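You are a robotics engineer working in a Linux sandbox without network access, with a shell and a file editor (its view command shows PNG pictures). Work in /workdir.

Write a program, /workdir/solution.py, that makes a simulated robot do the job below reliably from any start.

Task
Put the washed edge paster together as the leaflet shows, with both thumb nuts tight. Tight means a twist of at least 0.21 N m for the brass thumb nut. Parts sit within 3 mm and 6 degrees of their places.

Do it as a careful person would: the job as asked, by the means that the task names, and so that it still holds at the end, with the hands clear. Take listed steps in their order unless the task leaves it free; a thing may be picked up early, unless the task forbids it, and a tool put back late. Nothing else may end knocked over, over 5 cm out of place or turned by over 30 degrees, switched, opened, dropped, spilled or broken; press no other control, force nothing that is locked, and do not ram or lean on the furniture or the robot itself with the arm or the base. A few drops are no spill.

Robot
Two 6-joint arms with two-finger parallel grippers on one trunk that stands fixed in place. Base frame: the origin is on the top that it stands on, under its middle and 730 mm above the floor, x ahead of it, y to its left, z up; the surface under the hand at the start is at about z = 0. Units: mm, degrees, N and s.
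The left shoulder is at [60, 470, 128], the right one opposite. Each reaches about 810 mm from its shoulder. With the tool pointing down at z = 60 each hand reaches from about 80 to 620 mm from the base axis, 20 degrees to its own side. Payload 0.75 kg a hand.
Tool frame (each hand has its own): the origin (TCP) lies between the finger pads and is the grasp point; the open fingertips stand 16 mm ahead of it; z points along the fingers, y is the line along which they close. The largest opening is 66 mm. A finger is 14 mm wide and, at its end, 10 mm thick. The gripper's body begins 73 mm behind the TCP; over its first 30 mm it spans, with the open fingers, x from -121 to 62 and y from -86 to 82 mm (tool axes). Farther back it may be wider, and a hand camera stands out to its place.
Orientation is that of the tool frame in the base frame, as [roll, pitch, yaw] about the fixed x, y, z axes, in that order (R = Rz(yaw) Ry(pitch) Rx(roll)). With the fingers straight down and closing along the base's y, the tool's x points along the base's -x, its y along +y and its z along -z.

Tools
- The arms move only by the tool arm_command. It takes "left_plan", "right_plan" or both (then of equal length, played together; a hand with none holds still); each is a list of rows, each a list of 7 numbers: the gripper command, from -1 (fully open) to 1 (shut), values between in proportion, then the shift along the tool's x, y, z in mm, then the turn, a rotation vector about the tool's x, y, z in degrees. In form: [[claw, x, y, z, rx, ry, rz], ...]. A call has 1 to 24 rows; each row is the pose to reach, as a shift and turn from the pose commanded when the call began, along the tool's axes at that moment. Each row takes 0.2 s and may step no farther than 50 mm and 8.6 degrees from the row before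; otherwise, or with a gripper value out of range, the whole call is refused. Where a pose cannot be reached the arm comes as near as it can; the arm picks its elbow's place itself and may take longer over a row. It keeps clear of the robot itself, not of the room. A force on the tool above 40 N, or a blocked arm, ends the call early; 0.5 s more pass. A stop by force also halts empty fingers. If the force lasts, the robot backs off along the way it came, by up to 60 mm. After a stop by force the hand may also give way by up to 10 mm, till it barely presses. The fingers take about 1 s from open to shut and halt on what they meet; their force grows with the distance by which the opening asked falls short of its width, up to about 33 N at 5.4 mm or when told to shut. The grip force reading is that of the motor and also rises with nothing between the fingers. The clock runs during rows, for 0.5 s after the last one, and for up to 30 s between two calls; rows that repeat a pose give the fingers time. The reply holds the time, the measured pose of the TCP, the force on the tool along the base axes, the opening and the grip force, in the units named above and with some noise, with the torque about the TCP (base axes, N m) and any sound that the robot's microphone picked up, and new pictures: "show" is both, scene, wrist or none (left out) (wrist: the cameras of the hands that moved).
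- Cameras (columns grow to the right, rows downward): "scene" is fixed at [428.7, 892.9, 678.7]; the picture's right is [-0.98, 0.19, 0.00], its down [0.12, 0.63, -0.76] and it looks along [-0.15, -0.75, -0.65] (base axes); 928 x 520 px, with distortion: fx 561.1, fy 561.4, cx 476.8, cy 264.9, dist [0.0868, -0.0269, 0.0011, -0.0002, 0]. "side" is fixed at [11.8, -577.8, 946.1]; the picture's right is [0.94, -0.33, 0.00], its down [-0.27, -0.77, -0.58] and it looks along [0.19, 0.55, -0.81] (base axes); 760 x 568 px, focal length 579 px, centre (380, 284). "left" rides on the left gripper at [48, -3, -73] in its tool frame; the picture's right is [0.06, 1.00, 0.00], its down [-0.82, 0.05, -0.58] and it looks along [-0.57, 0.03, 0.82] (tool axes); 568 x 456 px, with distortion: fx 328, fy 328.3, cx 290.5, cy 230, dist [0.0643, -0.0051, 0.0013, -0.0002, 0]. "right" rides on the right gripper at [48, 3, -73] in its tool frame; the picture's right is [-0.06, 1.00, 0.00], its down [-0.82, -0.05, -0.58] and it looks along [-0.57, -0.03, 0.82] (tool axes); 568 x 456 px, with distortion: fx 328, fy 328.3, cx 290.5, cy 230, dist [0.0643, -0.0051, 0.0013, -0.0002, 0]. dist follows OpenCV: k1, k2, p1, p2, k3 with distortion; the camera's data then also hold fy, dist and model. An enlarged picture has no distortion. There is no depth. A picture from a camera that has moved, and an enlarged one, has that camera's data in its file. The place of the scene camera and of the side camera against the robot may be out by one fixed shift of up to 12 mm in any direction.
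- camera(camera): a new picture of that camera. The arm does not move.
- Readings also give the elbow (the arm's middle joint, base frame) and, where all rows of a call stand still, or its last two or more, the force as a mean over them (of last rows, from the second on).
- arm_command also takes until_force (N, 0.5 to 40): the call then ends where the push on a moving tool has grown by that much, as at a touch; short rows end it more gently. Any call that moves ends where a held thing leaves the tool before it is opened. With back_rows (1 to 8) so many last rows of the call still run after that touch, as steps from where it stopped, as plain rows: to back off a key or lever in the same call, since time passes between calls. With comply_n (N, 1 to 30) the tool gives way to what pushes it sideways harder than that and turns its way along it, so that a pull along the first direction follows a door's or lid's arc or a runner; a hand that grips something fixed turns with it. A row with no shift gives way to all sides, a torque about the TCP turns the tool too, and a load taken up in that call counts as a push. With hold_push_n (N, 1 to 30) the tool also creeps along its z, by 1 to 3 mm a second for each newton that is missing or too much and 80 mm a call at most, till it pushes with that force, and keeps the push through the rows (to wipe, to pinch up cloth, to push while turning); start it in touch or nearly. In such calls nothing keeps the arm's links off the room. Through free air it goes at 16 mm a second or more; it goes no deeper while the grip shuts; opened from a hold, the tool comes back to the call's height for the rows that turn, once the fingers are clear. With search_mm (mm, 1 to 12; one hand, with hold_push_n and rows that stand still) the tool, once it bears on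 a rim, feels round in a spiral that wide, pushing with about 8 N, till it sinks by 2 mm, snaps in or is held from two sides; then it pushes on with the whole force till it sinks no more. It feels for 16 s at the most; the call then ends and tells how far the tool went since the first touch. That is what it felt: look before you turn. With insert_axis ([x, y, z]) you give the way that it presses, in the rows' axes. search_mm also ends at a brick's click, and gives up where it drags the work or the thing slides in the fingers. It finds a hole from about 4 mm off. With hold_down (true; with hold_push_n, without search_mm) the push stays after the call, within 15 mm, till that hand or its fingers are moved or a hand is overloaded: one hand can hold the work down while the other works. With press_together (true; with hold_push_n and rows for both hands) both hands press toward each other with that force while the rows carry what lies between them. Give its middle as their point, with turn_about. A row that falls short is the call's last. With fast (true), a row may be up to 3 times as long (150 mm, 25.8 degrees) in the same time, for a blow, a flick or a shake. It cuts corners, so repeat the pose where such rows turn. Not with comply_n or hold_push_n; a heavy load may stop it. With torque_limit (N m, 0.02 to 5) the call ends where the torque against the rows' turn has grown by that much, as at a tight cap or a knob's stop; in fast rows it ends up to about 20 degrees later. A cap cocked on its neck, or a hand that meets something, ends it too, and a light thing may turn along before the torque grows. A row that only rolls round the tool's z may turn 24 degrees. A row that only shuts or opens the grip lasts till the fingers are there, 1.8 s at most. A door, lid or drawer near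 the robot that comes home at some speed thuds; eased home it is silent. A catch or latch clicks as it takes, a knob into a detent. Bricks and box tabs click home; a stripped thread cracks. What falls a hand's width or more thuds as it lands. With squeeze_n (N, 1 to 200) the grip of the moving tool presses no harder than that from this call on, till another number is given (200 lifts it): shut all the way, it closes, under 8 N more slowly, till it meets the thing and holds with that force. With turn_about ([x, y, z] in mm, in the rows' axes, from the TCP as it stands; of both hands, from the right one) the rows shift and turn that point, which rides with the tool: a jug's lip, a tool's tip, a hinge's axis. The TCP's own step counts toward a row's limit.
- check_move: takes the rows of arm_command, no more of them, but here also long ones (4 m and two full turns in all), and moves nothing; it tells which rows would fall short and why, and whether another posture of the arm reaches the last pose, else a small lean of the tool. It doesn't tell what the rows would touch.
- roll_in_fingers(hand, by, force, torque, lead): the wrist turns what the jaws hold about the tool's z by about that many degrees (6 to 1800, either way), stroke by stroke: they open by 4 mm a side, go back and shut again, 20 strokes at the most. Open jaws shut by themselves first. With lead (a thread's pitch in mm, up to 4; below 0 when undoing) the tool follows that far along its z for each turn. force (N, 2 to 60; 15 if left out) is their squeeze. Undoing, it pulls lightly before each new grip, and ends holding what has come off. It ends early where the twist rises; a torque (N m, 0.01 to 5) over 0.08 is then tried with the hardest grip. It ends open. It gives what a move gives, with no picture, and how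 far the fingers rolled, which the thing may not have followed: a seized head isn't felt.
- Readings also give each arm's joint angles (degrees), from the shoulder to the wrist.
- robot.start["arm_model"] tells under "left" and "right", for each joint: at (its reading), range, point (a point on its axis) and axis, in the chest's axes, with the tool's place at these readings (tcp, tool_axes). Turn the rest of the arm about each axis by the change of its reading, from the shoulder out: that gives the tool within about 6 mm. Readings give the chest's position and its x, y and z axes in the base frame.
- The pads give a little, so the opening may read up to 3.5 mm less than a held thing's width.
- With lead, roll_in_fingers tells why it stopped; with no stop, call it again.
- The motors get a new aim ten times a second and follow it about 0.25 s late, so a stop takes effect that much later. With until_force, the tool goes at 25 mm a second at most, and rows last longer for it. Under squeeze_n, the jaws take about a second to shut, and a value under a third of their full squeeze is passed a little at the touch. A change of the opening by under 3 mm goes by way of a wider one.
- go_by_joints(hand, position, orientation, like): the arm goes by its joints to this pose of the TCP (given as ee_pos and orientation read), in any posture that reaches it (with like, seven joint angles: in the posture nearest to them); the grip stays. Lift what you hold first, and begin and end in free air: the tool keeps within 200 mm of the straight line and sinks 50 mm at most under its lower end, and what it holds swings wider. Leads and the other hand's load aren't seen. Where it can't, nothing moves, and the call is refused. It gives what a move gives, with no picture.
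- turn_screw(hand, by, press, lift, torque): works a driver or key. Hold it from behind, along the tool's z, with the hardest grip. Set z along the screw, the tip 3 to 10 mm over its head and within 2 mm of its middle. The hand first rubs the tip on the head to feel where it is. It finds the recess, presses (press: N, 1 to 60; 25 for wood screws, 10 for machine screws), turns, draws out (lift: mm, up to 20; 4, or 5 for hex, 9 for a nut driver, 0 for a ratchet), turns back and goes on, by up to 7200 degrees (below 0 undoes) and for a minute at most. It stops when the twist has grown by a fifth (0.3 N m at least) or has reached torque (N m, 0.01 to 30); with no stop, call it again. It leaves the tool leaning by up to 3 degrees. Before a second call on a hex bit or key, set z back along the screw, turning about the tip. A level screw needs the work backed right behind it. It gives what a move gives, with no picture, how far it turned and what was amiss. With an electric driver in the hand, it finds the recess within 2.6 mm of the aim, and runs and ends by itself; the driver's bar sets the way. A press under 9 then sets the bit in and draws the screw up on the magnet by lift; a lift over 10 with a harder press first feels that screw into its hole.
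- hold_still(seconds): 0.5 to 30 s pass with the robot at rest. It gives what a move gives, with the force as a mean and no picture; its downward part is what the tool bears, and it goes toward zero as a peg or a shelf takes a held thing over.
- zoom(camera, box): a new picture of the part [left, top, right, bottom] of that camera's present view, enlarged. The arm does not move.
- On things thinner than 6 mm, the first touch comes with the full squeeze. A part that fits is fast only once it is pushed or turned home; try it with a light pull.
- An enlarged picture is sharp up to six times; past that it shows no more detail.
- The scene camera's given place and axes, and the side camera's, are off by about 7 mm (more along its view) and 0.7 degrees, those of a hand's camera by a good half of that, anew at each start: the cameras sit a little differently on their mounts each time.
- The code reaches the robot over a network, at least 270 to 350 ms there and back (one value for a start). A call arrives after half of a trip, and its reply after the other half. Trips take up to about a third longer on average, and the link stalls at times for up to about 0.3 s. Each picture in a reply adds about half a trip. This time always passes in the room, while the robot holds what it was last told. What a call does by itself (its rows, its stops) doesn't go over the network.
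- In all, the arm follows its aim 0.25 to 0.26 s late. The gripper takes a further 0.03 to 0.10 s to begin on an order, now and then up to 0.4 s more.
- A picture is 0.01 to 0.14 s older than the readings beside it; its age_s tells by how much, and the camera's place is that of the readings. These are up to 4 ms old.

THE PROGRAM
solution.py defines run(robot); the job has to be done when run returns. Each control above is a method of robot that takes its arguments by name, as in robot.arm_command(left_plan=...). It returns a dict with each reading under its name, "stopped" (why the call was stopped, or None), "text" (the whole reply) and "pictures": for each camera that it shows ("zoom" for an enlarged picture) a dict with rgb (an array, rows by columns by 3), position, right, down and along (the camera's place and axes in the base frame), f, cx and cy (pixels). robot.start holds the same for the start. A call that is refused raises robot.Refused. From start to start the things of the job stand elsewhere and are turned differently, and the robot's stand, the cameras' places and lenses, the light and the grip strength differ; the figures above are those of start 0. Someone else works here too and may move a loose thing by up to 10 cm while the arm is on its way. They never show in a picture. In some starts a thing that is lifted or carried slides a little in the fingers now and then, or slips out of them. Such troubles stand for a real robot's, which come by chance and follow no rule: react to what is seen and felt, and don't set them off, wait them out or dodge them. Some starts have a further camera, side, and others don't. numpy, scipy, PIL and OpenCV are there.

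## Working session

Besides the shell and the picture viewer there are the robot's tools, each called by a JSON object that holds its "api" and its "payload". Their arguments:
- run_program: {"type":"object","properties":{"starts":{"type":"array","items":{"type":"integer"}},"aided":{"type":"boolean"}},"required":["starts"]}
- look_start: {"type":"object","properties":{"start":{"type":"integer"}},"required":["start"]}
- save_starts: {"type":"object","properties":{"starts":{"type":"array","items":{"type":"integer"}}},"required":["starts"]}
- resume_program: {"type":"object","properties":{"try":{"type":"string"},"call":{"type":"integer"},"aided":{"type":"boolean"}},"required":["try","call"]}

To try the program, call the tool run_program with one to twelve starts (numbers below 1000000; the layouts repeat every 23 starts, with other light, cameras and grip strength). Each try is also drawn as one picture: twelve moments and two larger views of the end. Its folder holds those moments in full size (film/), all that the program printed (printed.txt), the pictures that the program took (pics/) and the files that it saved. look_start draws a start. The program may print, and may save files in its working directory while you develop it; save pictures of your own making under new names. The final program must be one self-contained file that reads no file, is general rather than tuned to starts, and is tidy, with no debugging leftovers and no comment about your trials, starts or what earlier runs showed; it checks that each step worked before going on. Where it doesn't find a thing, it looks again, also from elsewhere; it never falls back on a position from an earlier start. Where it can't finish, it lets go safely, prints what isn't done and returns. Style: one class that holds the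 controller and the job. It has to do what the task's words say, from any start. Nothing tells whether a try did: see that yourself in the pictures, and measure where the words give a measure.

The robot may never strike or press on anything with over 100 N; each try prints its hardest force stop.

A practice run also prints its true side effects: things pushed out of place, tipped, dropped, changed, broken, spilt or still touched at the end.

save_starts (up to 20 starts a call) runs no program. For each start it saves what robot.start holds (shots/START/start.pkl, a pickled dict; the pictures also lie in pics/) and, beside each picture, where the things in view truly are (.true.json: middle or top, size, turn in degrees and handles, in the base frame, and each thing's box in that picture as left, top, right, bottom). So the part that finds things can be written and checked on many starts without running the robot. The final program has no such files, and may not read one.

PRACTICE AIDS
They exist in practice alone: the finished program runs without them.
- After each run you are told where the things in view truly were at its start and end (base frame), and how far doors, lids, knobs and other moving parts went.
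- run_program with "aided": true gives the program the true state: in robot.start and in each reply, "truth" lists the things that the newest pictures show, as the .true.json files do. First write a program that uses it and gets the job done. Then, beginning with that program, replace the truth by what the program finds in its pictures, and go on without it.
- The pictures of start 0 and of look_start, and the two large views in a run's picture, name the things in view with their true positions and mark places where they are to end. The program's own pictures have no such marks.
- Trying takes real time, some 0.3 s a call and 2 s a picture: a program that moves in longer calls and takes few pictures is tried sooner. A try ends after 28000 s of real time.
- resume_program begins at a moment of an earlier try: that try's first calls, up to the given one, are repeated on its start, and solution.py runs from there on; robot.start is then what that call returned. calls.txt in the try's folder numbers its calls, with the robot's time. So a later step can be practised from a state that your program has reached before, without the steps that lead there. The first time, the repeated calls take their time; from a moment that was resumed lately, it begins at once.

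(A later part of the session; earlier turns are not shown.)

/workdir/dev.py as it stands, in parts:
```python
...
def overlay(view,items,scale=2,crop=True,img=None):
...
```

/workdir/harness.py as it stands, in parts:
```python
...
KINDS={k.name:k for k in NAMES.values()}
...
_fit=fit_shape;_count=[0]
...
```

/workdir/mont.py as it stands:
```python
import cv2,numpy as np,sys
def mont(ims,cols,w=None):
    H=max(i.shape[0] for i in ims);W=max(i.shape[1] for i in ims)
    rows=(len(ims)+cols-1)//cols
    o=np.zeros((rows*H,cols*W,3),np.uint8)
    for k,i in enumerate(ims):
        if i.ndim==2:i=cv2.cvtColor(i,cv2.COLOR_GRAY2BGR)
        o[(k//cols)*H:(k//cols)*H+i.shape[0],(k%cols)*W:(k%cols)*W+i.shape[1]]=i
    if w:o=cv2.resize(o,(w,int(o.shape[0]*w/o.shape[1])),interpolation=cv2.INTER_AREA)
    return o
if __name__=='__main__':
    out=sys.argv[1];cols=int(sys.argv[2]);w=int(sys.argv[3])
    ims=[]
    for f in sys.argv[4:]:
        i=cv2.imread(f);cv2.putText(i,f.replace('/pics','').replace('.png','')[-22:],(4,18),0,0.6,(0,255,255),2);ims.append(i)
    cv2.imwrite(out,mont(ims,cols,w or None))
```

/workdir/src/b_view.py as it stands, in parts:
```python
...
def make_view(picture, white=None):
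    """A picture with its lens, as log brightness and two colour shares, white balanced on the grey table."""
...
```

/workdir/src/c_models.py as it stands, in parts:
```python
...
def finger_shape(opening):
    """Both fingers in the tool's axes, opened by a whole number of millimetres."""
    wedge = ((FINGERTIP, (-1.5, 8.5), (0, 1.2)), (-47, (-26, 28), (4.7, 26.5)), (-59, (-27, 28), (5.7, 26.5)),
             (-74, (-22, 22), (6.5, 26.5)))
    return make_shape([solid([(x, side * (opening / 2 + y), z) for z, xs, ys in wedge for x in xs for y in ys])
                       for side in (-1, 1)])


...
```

{"api": "run_program", "payload": {"starts": [1], "aided": true}}

```text
start 1: the program ran to its end; ended at 327 s after 163 calls; force stops 0; side effects: wr roller is still touched; picture: runs/010_start1/film.png
truly, at the start (base frame, mm): edge paster frame middle [258.0, 18.0, 59.0], turned -174.0 degrees; white paste trough middle [294.0, 238.0, 13.0], turned 25.0 degrees; brass bearing middle [377.0, 366.0, 12.0], turned 37.0 degrees; blue bearing middle [167.0, 364.0, 17.0], turned -93.0 degrees; keeper plate middle [425.0, -7.0, 6.0], turned 124.0 degrees; brass bearing middle [477.0, 65.0, 12.0], turned -82.0 degrees; blue bearing middle [404.0, 167.0, 17.0], turned 2.0 degrees; keeper plate middle [200.0, -279.0, 6.0], turned -2.0 degrees; steel paste roller middle [394.0, -250.0, 34.0], turned -84.0 degrees; grey rubber roller middle [188.0, -175.0, 15.0], turned 178.0 degrees; red paste wiper middle [196.0, 202.0, 38.0], turned -109.0 degrees; yellow feed table middle [426.0, 255.0, 39.0], turned 19.0 degrees; brass thumb nut middle [305.0, -253.0, 9.0], turned -25.0 degrees; brass thumb nut middle [218.0, -108.0, 9.0], turned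 -156.0 degrees; roller cradle middle [428.0, -236.0, 18.0], turned -84.0 degrees; leaflet middle [624.0, 6.0, 133.0], turned -90.0 degrees
truly, at the end (base frame, mm): edge paster frame middle [258.0, 18.0, 59.0], turned -174.0 degrees; white paste trough middle [259.0, 10.0, 27.0], turned 6.0 degrees; brass bearing middle [181.0, 1.0, 46.0], turned 6.0 degrees; blue bearing middle [167.0, 364.0, 17.0], turned -93.0 degrees; keeper plate middle [425.0, -7.0, 6.0], turned 124.0 degrees; brass bearing middle [337.0, 18.0, 46.0], turned 6.0 degrees; blue bearing middle [404.0, 167.0, 17.0], turned 2.0 degrees; keeper plate middle [200.0, -279.0, 6.0], turned -2.0 degrees; steel paste roller middle [250.0, 7.0, 72.0], turned -174.0 degrees; grey rubber roller middle [188.0, -175.0, 15.0], turned 178.0 degrees; red paste wiper middle [196.0, 202.0, 38.0], turned -109.0 degrees; yellow feed table middle [426.0, 255.0, 39.0], turned 19.0 degrees; brass thumb nut middle [305.0, -253.0, 9.0], turned -25.0 degrees; brass thumb nut middle [218.0, -108.0, 9.0], turned -156.0 degrees; letter a block middle [323.0, 586.0, 14.0], turned -90.0 degrees; roller cradle middle [427.0, -237.0, 18.0], turned -84.0 degrees
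0.6 -0.3] 35.3
    z 72.7 miss [-1.9  0.5 -1.1 -0.3  0.2 -0.2]
[35]  held steel roller: 0.73 of 280 [ 3.   0.7 -2.7  0.1  1.   0.5] 35.3
[36]  frame: 0.72 of 302 [ 0.1 -0.2  0.3 -0.5  0.1  0. ]
    z 70.3 miss [ 1.1  0.2 -1.  -0.1 -0.1 -0.1]
    z 68.3 miss [ 0.5 -0.2 -2.5 -0.  -0.2  0.1]
    z 66.8 miss [-0.8 -0.6 -0.9 -0.   0.2  0.1]
    z 65.8 miss [ 0.3  1.7  1.6  0.5 -0.2  0.1]
    z 58.3 miss [ 0.4 -1.1  1.8 -0.3 -0.1 -0.1]
    z 48.3 miss [ 0.3  0.5  8.2  0.  -0.3 -0.1]
    z 76.3 miss [-0.7 -1.3 -2.9 -0.7  0.1  0. ]
    z 73.3 miss [-0.4  0.8  1.6 -0.1 -0.   0.1]
[37]  held steel roller: 0.69 of 300 [ 0.2  0.  -0.1  0.1  0.1  0. ] 35.3
[38]  frame: 0.68 of 301 [-0.2 -0.2  0.5 -0.4 -0.1 -0.1]
    z 70.5 miss [-0.3 -0.7  1.1  0.2 -0.2  0. ]
    z 68.5 miss [1.3 0.3 2.6 0.3 0.1 0. ]
    z 67.0 miss [ 1.7  0.1  0.1  0.3 -0.2 -0.4]
    z 66.0 miss [-1.  -0.6 -1.8 -0.5  0.2 -0.1]
    z 58.5 miss [-0.5  0.7  2.1  0.   0.  -0. ]
    z 48.5 miss [-0.1  0.7  7.6  0.1 -0.1  0. ]
    z 76.5 miss [-0.7 -0.6 -3.  -0.3  0.3  0.1]
    z 73.5 miss [ 1.3  0.3  0.4  0.2 -0.3 -0.1]
[39]  held steel roller: 0.76 of 263 [ 1.2  0.3 -1.   0.1  0.5  0.3] 35.3
[40]  frame: 0.71 of 291 [-0.5  0.3  0.3 -0.4 -0.1 -0. ]
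    z 70.2 miss [-0.5  0.5  2.9  0.5 -0.1  0. ]
    z 68.2 miss [-0.6  0.   0.3 -0.1  0.   0.1]
    z 66.7 miss [-0.1 -0.   0.7 -0.1  0.   0.1]
    z 58.2 miss [ 0.5 -0.4 -0.1  0.1 -0.   0. ]
    z 48.2 miss [ 0.6 -0.   8.8  0.3 -0.1  0. ]
    z 76.2 miss [ 0.4 -1.  -5.  -0.5  0.  -0.1]
    z 73.2 miss [-0.4  0.8  1.4  0.4 -0.   0. ]
[41]  held steel roller: 0.69 of 301 [-1.1 -0.3  0.9 -0.  -0.4 -0.2] 35.3
[42]  frame: 0.69 of 300 [-0.1 -0.4  0.4 -0.4 -0.1 -0. ]
    z 70.4 miss [ 0.  -0.9  0.9 -0.1  0.1  0. ]
    z 68.4 miss [ 0.4 -0.7  1.4 -0.1 -0.  -0.1]
    z 66.9 miss [-1.4  1.3  0.1 -0.  -0.   0.1]
    z 65.9 miss [ 0.1  1.5 -0.1  0.3  0.1  0.1]
    z 58.4 miss [ 1.4 -0.4  0.2  0.1 -0.2 -0.2]
    z 48.4 miss [ 1.6 -0.3  8.   0.1 -0.3 -0.1]
    z 76.4 miss [ 1.2 -1.1 -3.6 -0.5  0.  -0.1]
Traceback (most recent call last):
  File "solution.py", line 10, in run
    job.mount_part(kind,seat,entry);save_state(job,kind.name)
    ~~~~~~~~~~~~~~^^^^^^^^^^^^^^^^^
  File "/workdir/src/g_job.py", line 293, in mount_part
    self.insert(move.arm, seat, entry, twin)
    ~~~~~~~~~~~^^^^^^^^^^^^^^^^^^^^^^^^^^^^^
  File "/workdir/src/g_job.py", line 273, in insert
    raise RuntimeError(f"the {thing.kind.name} does not go in")
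RuntimeError: the steel roller does not go in
```

```bash
cd /workdir && head -112 runs/010_start1/printed.txt | cut -c1-130; cd runs/010_start1; python3 ../../mont.py ../../v/a.jpg 3 1800 fit016.jpg fit018.jpg fit022.jpg fit024.jpg fit034.jpg fit035.jpg
```

```text
[1]left fingers: 0.97
[2]right fingers: 0.97
[3]left calibration: 0.78 [-5.4 -5.3 -3.2 -1.2  0.6 -0.5]
[4]left calibration: 0.70 [ 3.9 -0.5 -1.  -0.  -0.  -0.6]
[5]left calibration: 0.75 [ 0.1 -0.7 -0.3 -0.   0.2  0.2]
[6]left calibration: 0.79 [ 0.4 -0.9 -0.1 -0.   0.1 -0. ]
[7]left calibration: 0.74 [-0.3  0.   0.1 -0.   0.1  0.3]
[8]left calibration: 0.81 [-0.5  0.3  0.4 -0.1  0.1 -0. ]
[ 0.14  0.01  0.15 -0.86 -1.29 -0.31 -1.39  2.21  0.93 -0.03 -0.06  0.    1.13 -0.58 -0.86 -0.13 -0.04 -0.  ]
[9]right calibration: 0.78 [ 7.9 12.3 -8.8  0.6 -3.  -2.6]
[10]right calibration: 0.69 [ 2.8 -0.2  1.3 -0.1 -0.   0.6]
[11]right calibration: 0.65 [-1.2 -0.   0.9 -0.2  0.2 -0.1]
[12]right calibration: 0.78 [ 0.8  1.  -1.1 -0.   0.4  0.1]
[13]right calibration: 0.71 [ 0.1  0.5 -0.1  0.1  0.1  0.1]
[14]right calibration: 0.68 [-0.4 -0.1  0.1 -0.1  0.  -0.1]
[ 0.53 -0.16  0.12 -2.31 -1.57 -1.88 -5.59  2.94  0.46  0.03  0.26  0.    1.09  0.14 -1.53 -0.03 -0.12 -0.03]
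== call 35 calibrated
trough: left hand, cost 0.3, to the frame
[15]  trough: 0.92 of 400 [-1.3  0.1  0.5 -0.1 -0.8  0.1]
  at the part [ 0.2  0.1  0.7 -0.2 -0.   0.2]
  closed to 54.1 on 55
[16]  held trough: 0.79 of 400 [-0.2  0.2  0.1  0.2 -0.5 -0.1] 54.1
    z 31.0 miss [ 0.1 -0.5 -0.2 -0.   0.2 -0.2]
[17]  held trough: 0.71 of 400 [-0.  -0.2 -0.2 -0.4  0.1 -0.1] 54.1
[18]  frame: 0.85 of 330 [-0.1 -0.1  0.6 -0.1 -0.4 -0. ]
    z 28.5 miss [ 0.1  0.8 -1.5  0.2  0.1  0.1]
    z 26.5 miss [0.1 0.5 0.5 0.1 0.1 0.1]
    z 25.0 miss [ 0.2 -0.6  0.2 -0.3 -0.1 -0.2]
    z 24.0 miss [-0.2  0.2 -0.1  0.3  0.2  0.3]
    z 16.5 miss [-0.1 -0.1 -0.4 -0.1 -0.   0. ]
    z 11.5 miss [ 0.2 -0.7  3.2 -0.2 -0.1 -0.3]
    z 14.8 miss [ 0.4 -0.8  0.3 -0.2 -0.2 -0.1]
[19]  frame: 0.79 of 400 [ 0.   0.1  0.1 -0.1 -0.   0. ]
[20]  seated trough: 0.67 of 400 [-2.5  3.4 -4.4 -1.9  2.2 -0.1]
== call 61 trough
brass bearing: left hand, cost 0.4, to the frame
[21]  brass bearing: 0.75 of 400 [-0.   0.5 -1.8  0.   0.2  0.1]
  at the part [ 0.1  0.5  0.1 -0.  -0.1  0.2]
  closed to 25.6 on 26
[22]  held brass bearing: 0.82 of 400 [ 1.5  0.4 -0.9  0.2  0.4 -0.3] 25.6
    z 102.0 miss [-0.1 -0.3  0.8  0.   0.2  0.3]
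[23]  held brass bearing: 0.67 of 400 [ 0.   0.  -0.  -0.1  0.  -0. ] 25.6
[24]  frame: 0.67 of 254 [-0.1  0.1  0.4  0.2 -0.  -0.2]
    z 99.4 miss [-0.1 -0.2 -1.1  0.1  0.   0.2]
    z 97.4 miss [-0.8  0.6  0.4 -0.3 -0.1 -0.2]
    z 95.9 miss [ 0.3  0.3  3.5 -0.2  0.3  0. ]
    z 87.4 miss [ 0.7 -0.   0.1 -0.2 -0.1  0.1]
    z 31.4 miss [ 1.3  0.3  2.1  0.3 -0.3  0.2]
    z 33.5 miss [ 1.3  0.3  0.1  0.3 -0.3  0.2]
[25]  frame: 0.75 of 400 [-0.  -0.5 -0.  -0.1 -0.1 -0.1]
[26]  seated brass bearing: 0.72 of 360 [-0.7 -0.  -1.  -1.2  0.3  0.4]
== call 88 brass bearing
brass bearing: left hand, cost 0.2, to the frame
[27]  brass bearing: 0.71 of 400 [ 1.1 -1.2 -1.1  0.1 -0.3 -0.2]
  at the part [-0.6 -0.6 -0.3  0.1 -0.1 -0.1]
  closed to 25.7 on 26
[28]  held brass bearing: 0.74 of 400 [ 0.3  0.4 -0.4  0.2  0.2 -0.1] 25.7
    z 102.0 miss [-0.1  1.3 -1.9  0.2  0.1 -0.1]
[29]  held brass bearing: 0.70 of 400 [ 0.1 -0.  -0.1  0.1  0.2  0.2] 25.7
[30]  frame: 0.60 of 293 [ 0.3  1.1  0.   0.  -0.2  0.2]
    z 99.3 miss [ 0.3  0.8  2.1 -0.   0.  -0.1]
    z 97.3 miss [-0.4 -1.4  1.3 -0.3 -0.2  0.3]
    z 95.8 miss [ 0.3 -0.8  1.  -0.1  0.1 -0.2]
    z 94.8 miss [-0.2  0.9 -2.2  0.1  0.2 -0.2]
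    z 87.3 miss [-0.   0.6  1.  -0.   0.1  0.3]
    z 31.3 miss [ 0.2  0.1  2.2 -0.   0.1  0.5]
    z 33.5 miss [ 0.2  0.4  0.7 -0.  -0.1  0.5]
[31]  frame: 0.75 of 400 [-0.4 -0.1 -0.3  0.  -0.   0. ]
[32]  seated brass bearing: 0.74 of 379 [ 0.1 -0.  -0.3  1.  -1.   0.2]
== call 113 brass bearing
steel roller: right hand, cost 1.0, to the frame
[33]  steel roller: 0.75 of 400 [ 2.7 -1.6 -4.5  0.9 -1.4  0.1]
  at the part [-0.  -0.3  1.2  0.3  0.3  0.2]
  closed to 35.3 on 36
[34]  held steel roller: 0.56 of 400 [-0.1 -0.8 -2.3 -0.2  0.6 -0.3] 35.3
    z 72.7 miss [-1.9  0.5 -1.1 -0.3  0.2 -0.2]
[35]  held steel roller: 0.73 of 280 [ 3.   0.7 -2.7  0.1  1.   0.5] 35.3
[36]  frame: 0.72 of 302 [ 0.1 -0.2  0.3 -0.5  0.1  0. ]
    z 70.3 miss [ 1.1  0.2 -1.  -0.1 -0.1 -0.1]
    z 68.3 miss [ 0.5 -0.2 -2.5 -0.  -0.2  0.1]
    z 66.8 miss [-0.8 -0.6 -0.9 -0.   0.2  0.1]
    z 65.8 miss [ 0.3  1.7  1.6  0.5 -0.2  0.1]
    z 58.3 miss [ 0.4 -1.1  1.8 -0.3 -0.1 -0.1]
    z 48.3 miss [ 0.3  0.5  8.2  0.  -0.3 -0.1]
    z 76.3 miss [-0.7 -1.3 -2.9 -0.7  0.1  0. ]
    z 73.3 miss [-0.4  0.8  1.6 -0.1 -0.   0.1]
[37]  held steel roller: 0.69 of 300 [ 0.2  0.  -0.1  0.1  0.1  0. ] 35.3
[38]  frame: 0.68 of 301 [-0.2 -0.2  0.5 -0.4 -0.1 -0.1]
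    z 70.5 miss [-0.3 -0.7  1.1  0.2 -0.2  0. ]
    z 68.5 miss [1.3 0.3 2.6 0.3 0.1 0. ]
    z 67.0 miss [ 1.7  0.1  0.1  0.3 -0.2 -0.4]
    z 66.0 miss [-1.  -0.6 -1.8 -0.5  0.2 -0.1]
    z 58.5 miss [-0.5  0.7  2.1  0.   0.  -0. ]
    z 48.5 miss [-0.1  0.7  7.6  0.1 -0.1  0. ]
    z 76.5 miss [-0.7 -0.6 -3.  -0.3  0.3  0.1]
    z 73.5 miss [ 1.3  0.3  0.4  0.2 -0.3 -0.1]
[39]  held steel roller: 0.76 of 263 [ 1.2  0.3 -1.   0.1  0.5  0.3] 35.3
[40]  frame: 0.71 of 291 [-0.5  0.3  0.3 -0.4 -0.1 -0. ]
    z 70.2 miss [-0.5  0.5  2.9  0.5 -0.1  0. ]
    z 68.2 miss [-0.6  0.   0.3 -0.1  0.   0.1]
    z 66.7 miss [-0.1 -0.   0.7 -0.1  0.   0.1]
    z 58.2 miss [ 0.5 -0.4 -0.1  0.1 -0.   0. ]
    z 48.2 miss [ 0.6 -0.   8.8  0.3 -0.1  0. ]
    z 76.2 miss [ 0.4 -1.  -5.  -0.5  0.  -0.1]
    z 73.2 miss [-0.4  0.8  1.4  0.4 -0.   0. ]
[41]  held steel roller: 0.69 of 301 [-1.1 -0.3  0.9 -0.  -0.4 -0.2] 35.3
[42]  frame: 0.69 of 300 [-0.1 -0.4  0.4 -0.4 -0.1 -0. ]
    z 70.4 miss [ 0.  -0.9  0.9 -0.1  0.1  0. ]
    z 68.4 miss [ 0.4 -0.7  1.4 -0.1 -0.  -0.1]
    z 66.9 miss [-1.4  1.3  0.1 -0.  -0.   0.1]
    z 65.9 miss [ 0.1  1.5 -0.1  0.3  0.1  0.1]
    z 58.4 miss [ 1.4 -0.4  0.2  0.1 -0.2 -0.2]
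```

View /workdir/v/a.jpg

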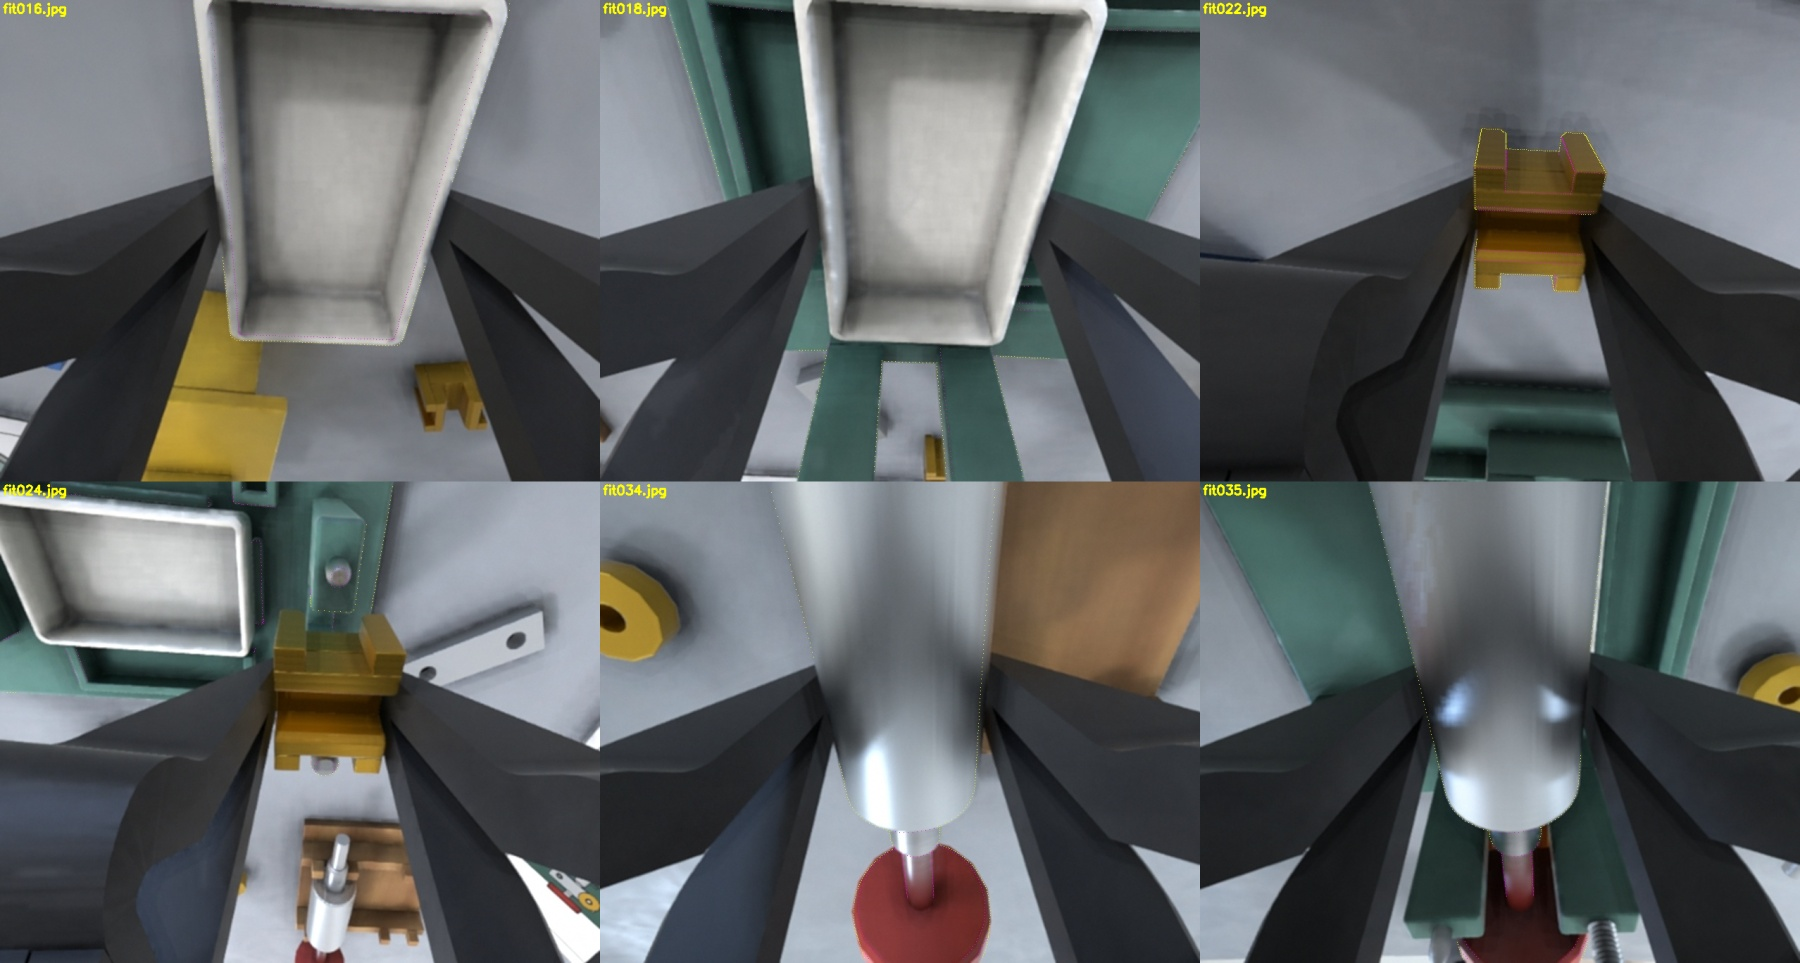

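```bash
cd /workdir && sed -n '126,140p' runs/010_start1/replies.txt | cut -c1-200; ls runs/010_start1/film | head -20; cd runs/010_start1; python3 ../../mont.py ../../v/a.jpg 3 1800 fit025.jpg fit032.jpg fit033.jpg fit037.jpg fit041.jpg fit020.jpg; cp film.png ../../v/b.png
```

```text
158 arm_command t=317.5 right pos=[244.0, 0.8, 68.3] F=[-1.4, -5.2, -0.9] op=35.3 gf=30.0 stop=None 
159 arm_command t=318.7 right pos=[242.2, 2.7, 65.5] F=[-1.7, -1.7, -0.9] op=35.3 gf=30.0 stop=None 
160 arm_command t=320.1 right pos=[243.7, 3.0, 64.4] F=[5.3, 12.0, -3.2] op=35.3 gf=30.0 stop=None 
161 arm_command t=323.0 right pos=[245.1, 1.2, 57.0] F=[-2.0, -3.1, -2.6] op=35.3 gf=30.1 stop=None 
162 arm_command t=324.5 right pos=[245.3, 1.3, 54.8] F=[-0.2, 1.5, 11.1] op=35.3 gf=30.0 stop=None 
163 arm_command t=327.3 right pos=[244.7, 0.4, 71.4] F=[1.3, 1.4, -9.1] op=35.3 gf=30.1 stop=None 
00_0s.png
01_24s.png
02_42s.png
03_65s.png
04_83s.png
05_108s.png
06_132s.png
07_161s.png
08_196s.png
09_242s.png
10_287s.png
11_327s.png
```

View /workdir/v/a.jpg

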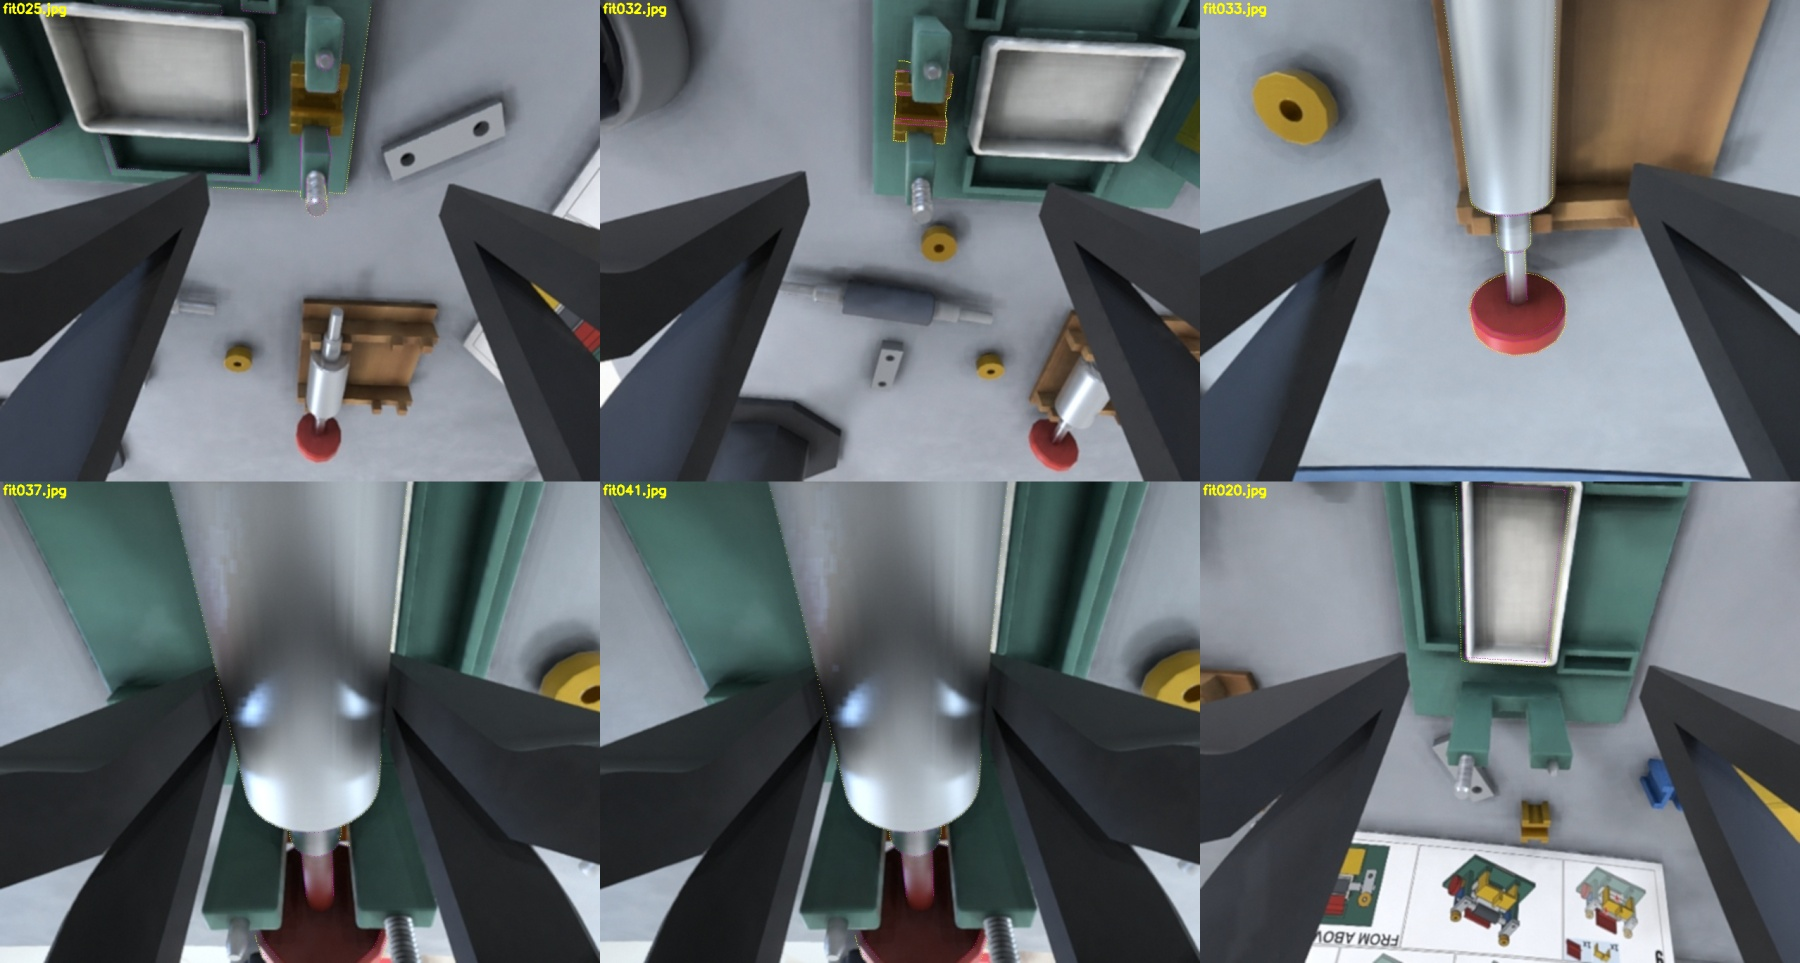

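```bash
cd /workdir && cat > solution.py <<'EOF'
exec(open('/workdir/harness.py').read())
def run(robot):
    def tr(r): print([(t['name'],t['centre'],{k:v for k,v in t.items() if k not in('name','centre','box','size')}) for t in r.get('truth',[]) if 'steel' in t['name']])
    r=robot.zoom(camera='side',box=[330,170,470,330]);tr(r)
    r=robot.arm_command(right_plan=[[-0.4,0,0,0,0,0,0]],show='wrist');print(r['right_ee_pos']);tr(r)
    r=robot.arm_command(right_plan=[[-1,0,0,-20*k,0,0,0] for k in range(1,5)],show='wrist');tr(r)
EOF
```

```text
(no output)
```

{"api": "resume_program", "payload": {"try": "010_start1", "call": 162, "aided": true}}

```text
start 1: the program ran to its end; ended at 323 s after 3 calls; force stops 0; side effects: none; picture: runs/011_start1/film.png
truly, at the start (base frame, mm): edge paster frame middle [258.0, 18.0, 59.0], turned -174.0 degrees; white paste trough middle [294.0, 238.0, 13.0], turned 25.0 degrees; brass bearing middle [377.0, 366.0, 12.0], turned 37.0 degrees; blue bearing middle [167.0, 364.0, 17.0], turned -93.0 degrees; keeper plate middle [425.0, -7.0, 6.0], turned 124.0 degrees; brass bearing middle [477.0, 65.0, 12.0], turned -82.0 degrees; blue bearing middle [404.0, 167.0, 17.0], turned 2.0 degrees; keeper plate middle [200.0, -279.0, 6.0], turned -2.0 degrees; steel paste roller middle [394.0, -250.0, 34.0], turned -84.0 degrees; grey rubber roller middle [188.0, -175.0, 15.0], turned 178.0 degrees; red paste wiper middle [196.0, 202.0, 38.0], turned -109.0 degrees; yellow feed table middle [426.0, 255.0, 39.0], turned 19.0 degrees; brass thumb nut middle [305.0, -253.0, 9.0], turned -25.0 degrees; brass thumb nut middle [218.0, -108.0, 9.0], turned -156.0 degrees; roller cradle middle [428.0, -236.0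, 18.0], turned -84.0 degrees; leaflet middle [624.0, 6.0, 133.0], turned -90.0 degrees
truly, at the end (base frame, mm): edge paster frame middle [258.0, 18.0, 59.0], turned -174.0 degrees; white paste trough middle [259.0, 9.0, 27.0], turned 6.0 degrees; brass bearing middle [181.0, 1.0, 46.0], turned 6.0 degrees; blue bearing middle [167.0, 364.0, 17.0], turned -93.0 degrees; keeper plate middle [425.0, -7.0, 6.0], turned 124.0 degrees; brass bearing middle [337.0, 18.0, 46.0], turned 6.0 degrees; blue bearing middle [404.0, 167.0, 17.0], turned 2.0 degrees; keeper plate middle [200.0, -279.0, 6.0], turned -2.0 degrees; steel paste roller middle [250.0, 8.0, 52.0], turned -174.0 degrees; grey rubber roller middle [188.0, -175.0, 15.0], turned 178.0 degrees; red paste wiper middle [196.0, 202.0, 38.0], turned -109.0 degrees; yellow feed table middle [426.0, 255.0, 39.0], turned 19.0 degrees; brass thumb nut middle [305.0, -253.0, 9.0], turned -25.0 degrees; brass thumb nut middle [218.0, -108.0, 9.0], turned -156.0 degrees; letter a block middle [323.0, 586.0, 14.0], turned -90.0 degrees; letter e block middle [255.0, 586.0, 14.0], turned -96.0 degrees
[('steel paste roller', [250.0, 8.0, 56.0], {'yaw': -174.0, 'tilt': 8, 'foot_top_z': [26.0, 85.0]})]
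[245.3, 4.7, 55.4]
[('steel paste roller', [250.0, 9.0, 52.0], {'yaw': -174.0, 'tilt': 9, 'foot_top_z': [22.0, 82.0]})]
[('steel paste roller', [250.0, 8.0, 52.0], {'yaw': -174.0, 'tilt': 9, 'foot_top_z': [22.0, 82.0]})]
```

```bash
cd /workdir && cat >> harness.py <<'EOF'
def shape_named(n): return KINDS[n].shape if n in KINDS else OPEN_TIPS if n=='tips' else finger_shape(n)
def load_fit(f):
    d,cam,scr,name,guess,spread,pose=pickle.load(open(f,'rb'))
    v=make_view(dict(rgb=d['rgb'],right=X,down=Y,along=Z,position=np.zeros(3),f=d['focal'][0],fy=d['focal'][1],cx=d['centre'][0]+.5,cy=d['centre'][1]+.5,dist=d['dist']),d['white'])
    return Record(view=v,cam=cam,screens=[(shape_named(n),p,m) for n,p,m in scr],shape=shape_named(name),name=name,guess=guess,spread=spread,pose=pose)
def show(d,pose,scale=2,crop=True):
    b=inv(d.cam);return overlay(d.view,[(d.shape,b@pose,[(s,b@p,m) for s,p,m in d.screens])],scale,crop)
def refit(d,**k): return _fit([(d.view,d.cam,d.screens)],d.shape,d.guess,d.spread,**k)
def side_by_side(ims,f='v/a.jpg',h=None):
    h=h or max(i.shape[0] for i in ims);cv2.imwrite(f,np.hstack([cv2.resize(i,None,fx=h/i.shape[0],fy=h/i.shape[0])[:h] for i in ims]),[1,90])
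EOF
cat > t14.py <<'EOF'
exec(open('/workdir/harness.py').read())
d=load_fit('runs/010_start1/fit033.pkl');e=load_fit('runs/010_start1/fit020.pkl')
side_by_side([show(d,d.guess,2.5),show(d,d.pose,2.5),show(e,e.guess,3.5)],h=880)
EOF
python3 t14.py
```

```text
(no output)
```

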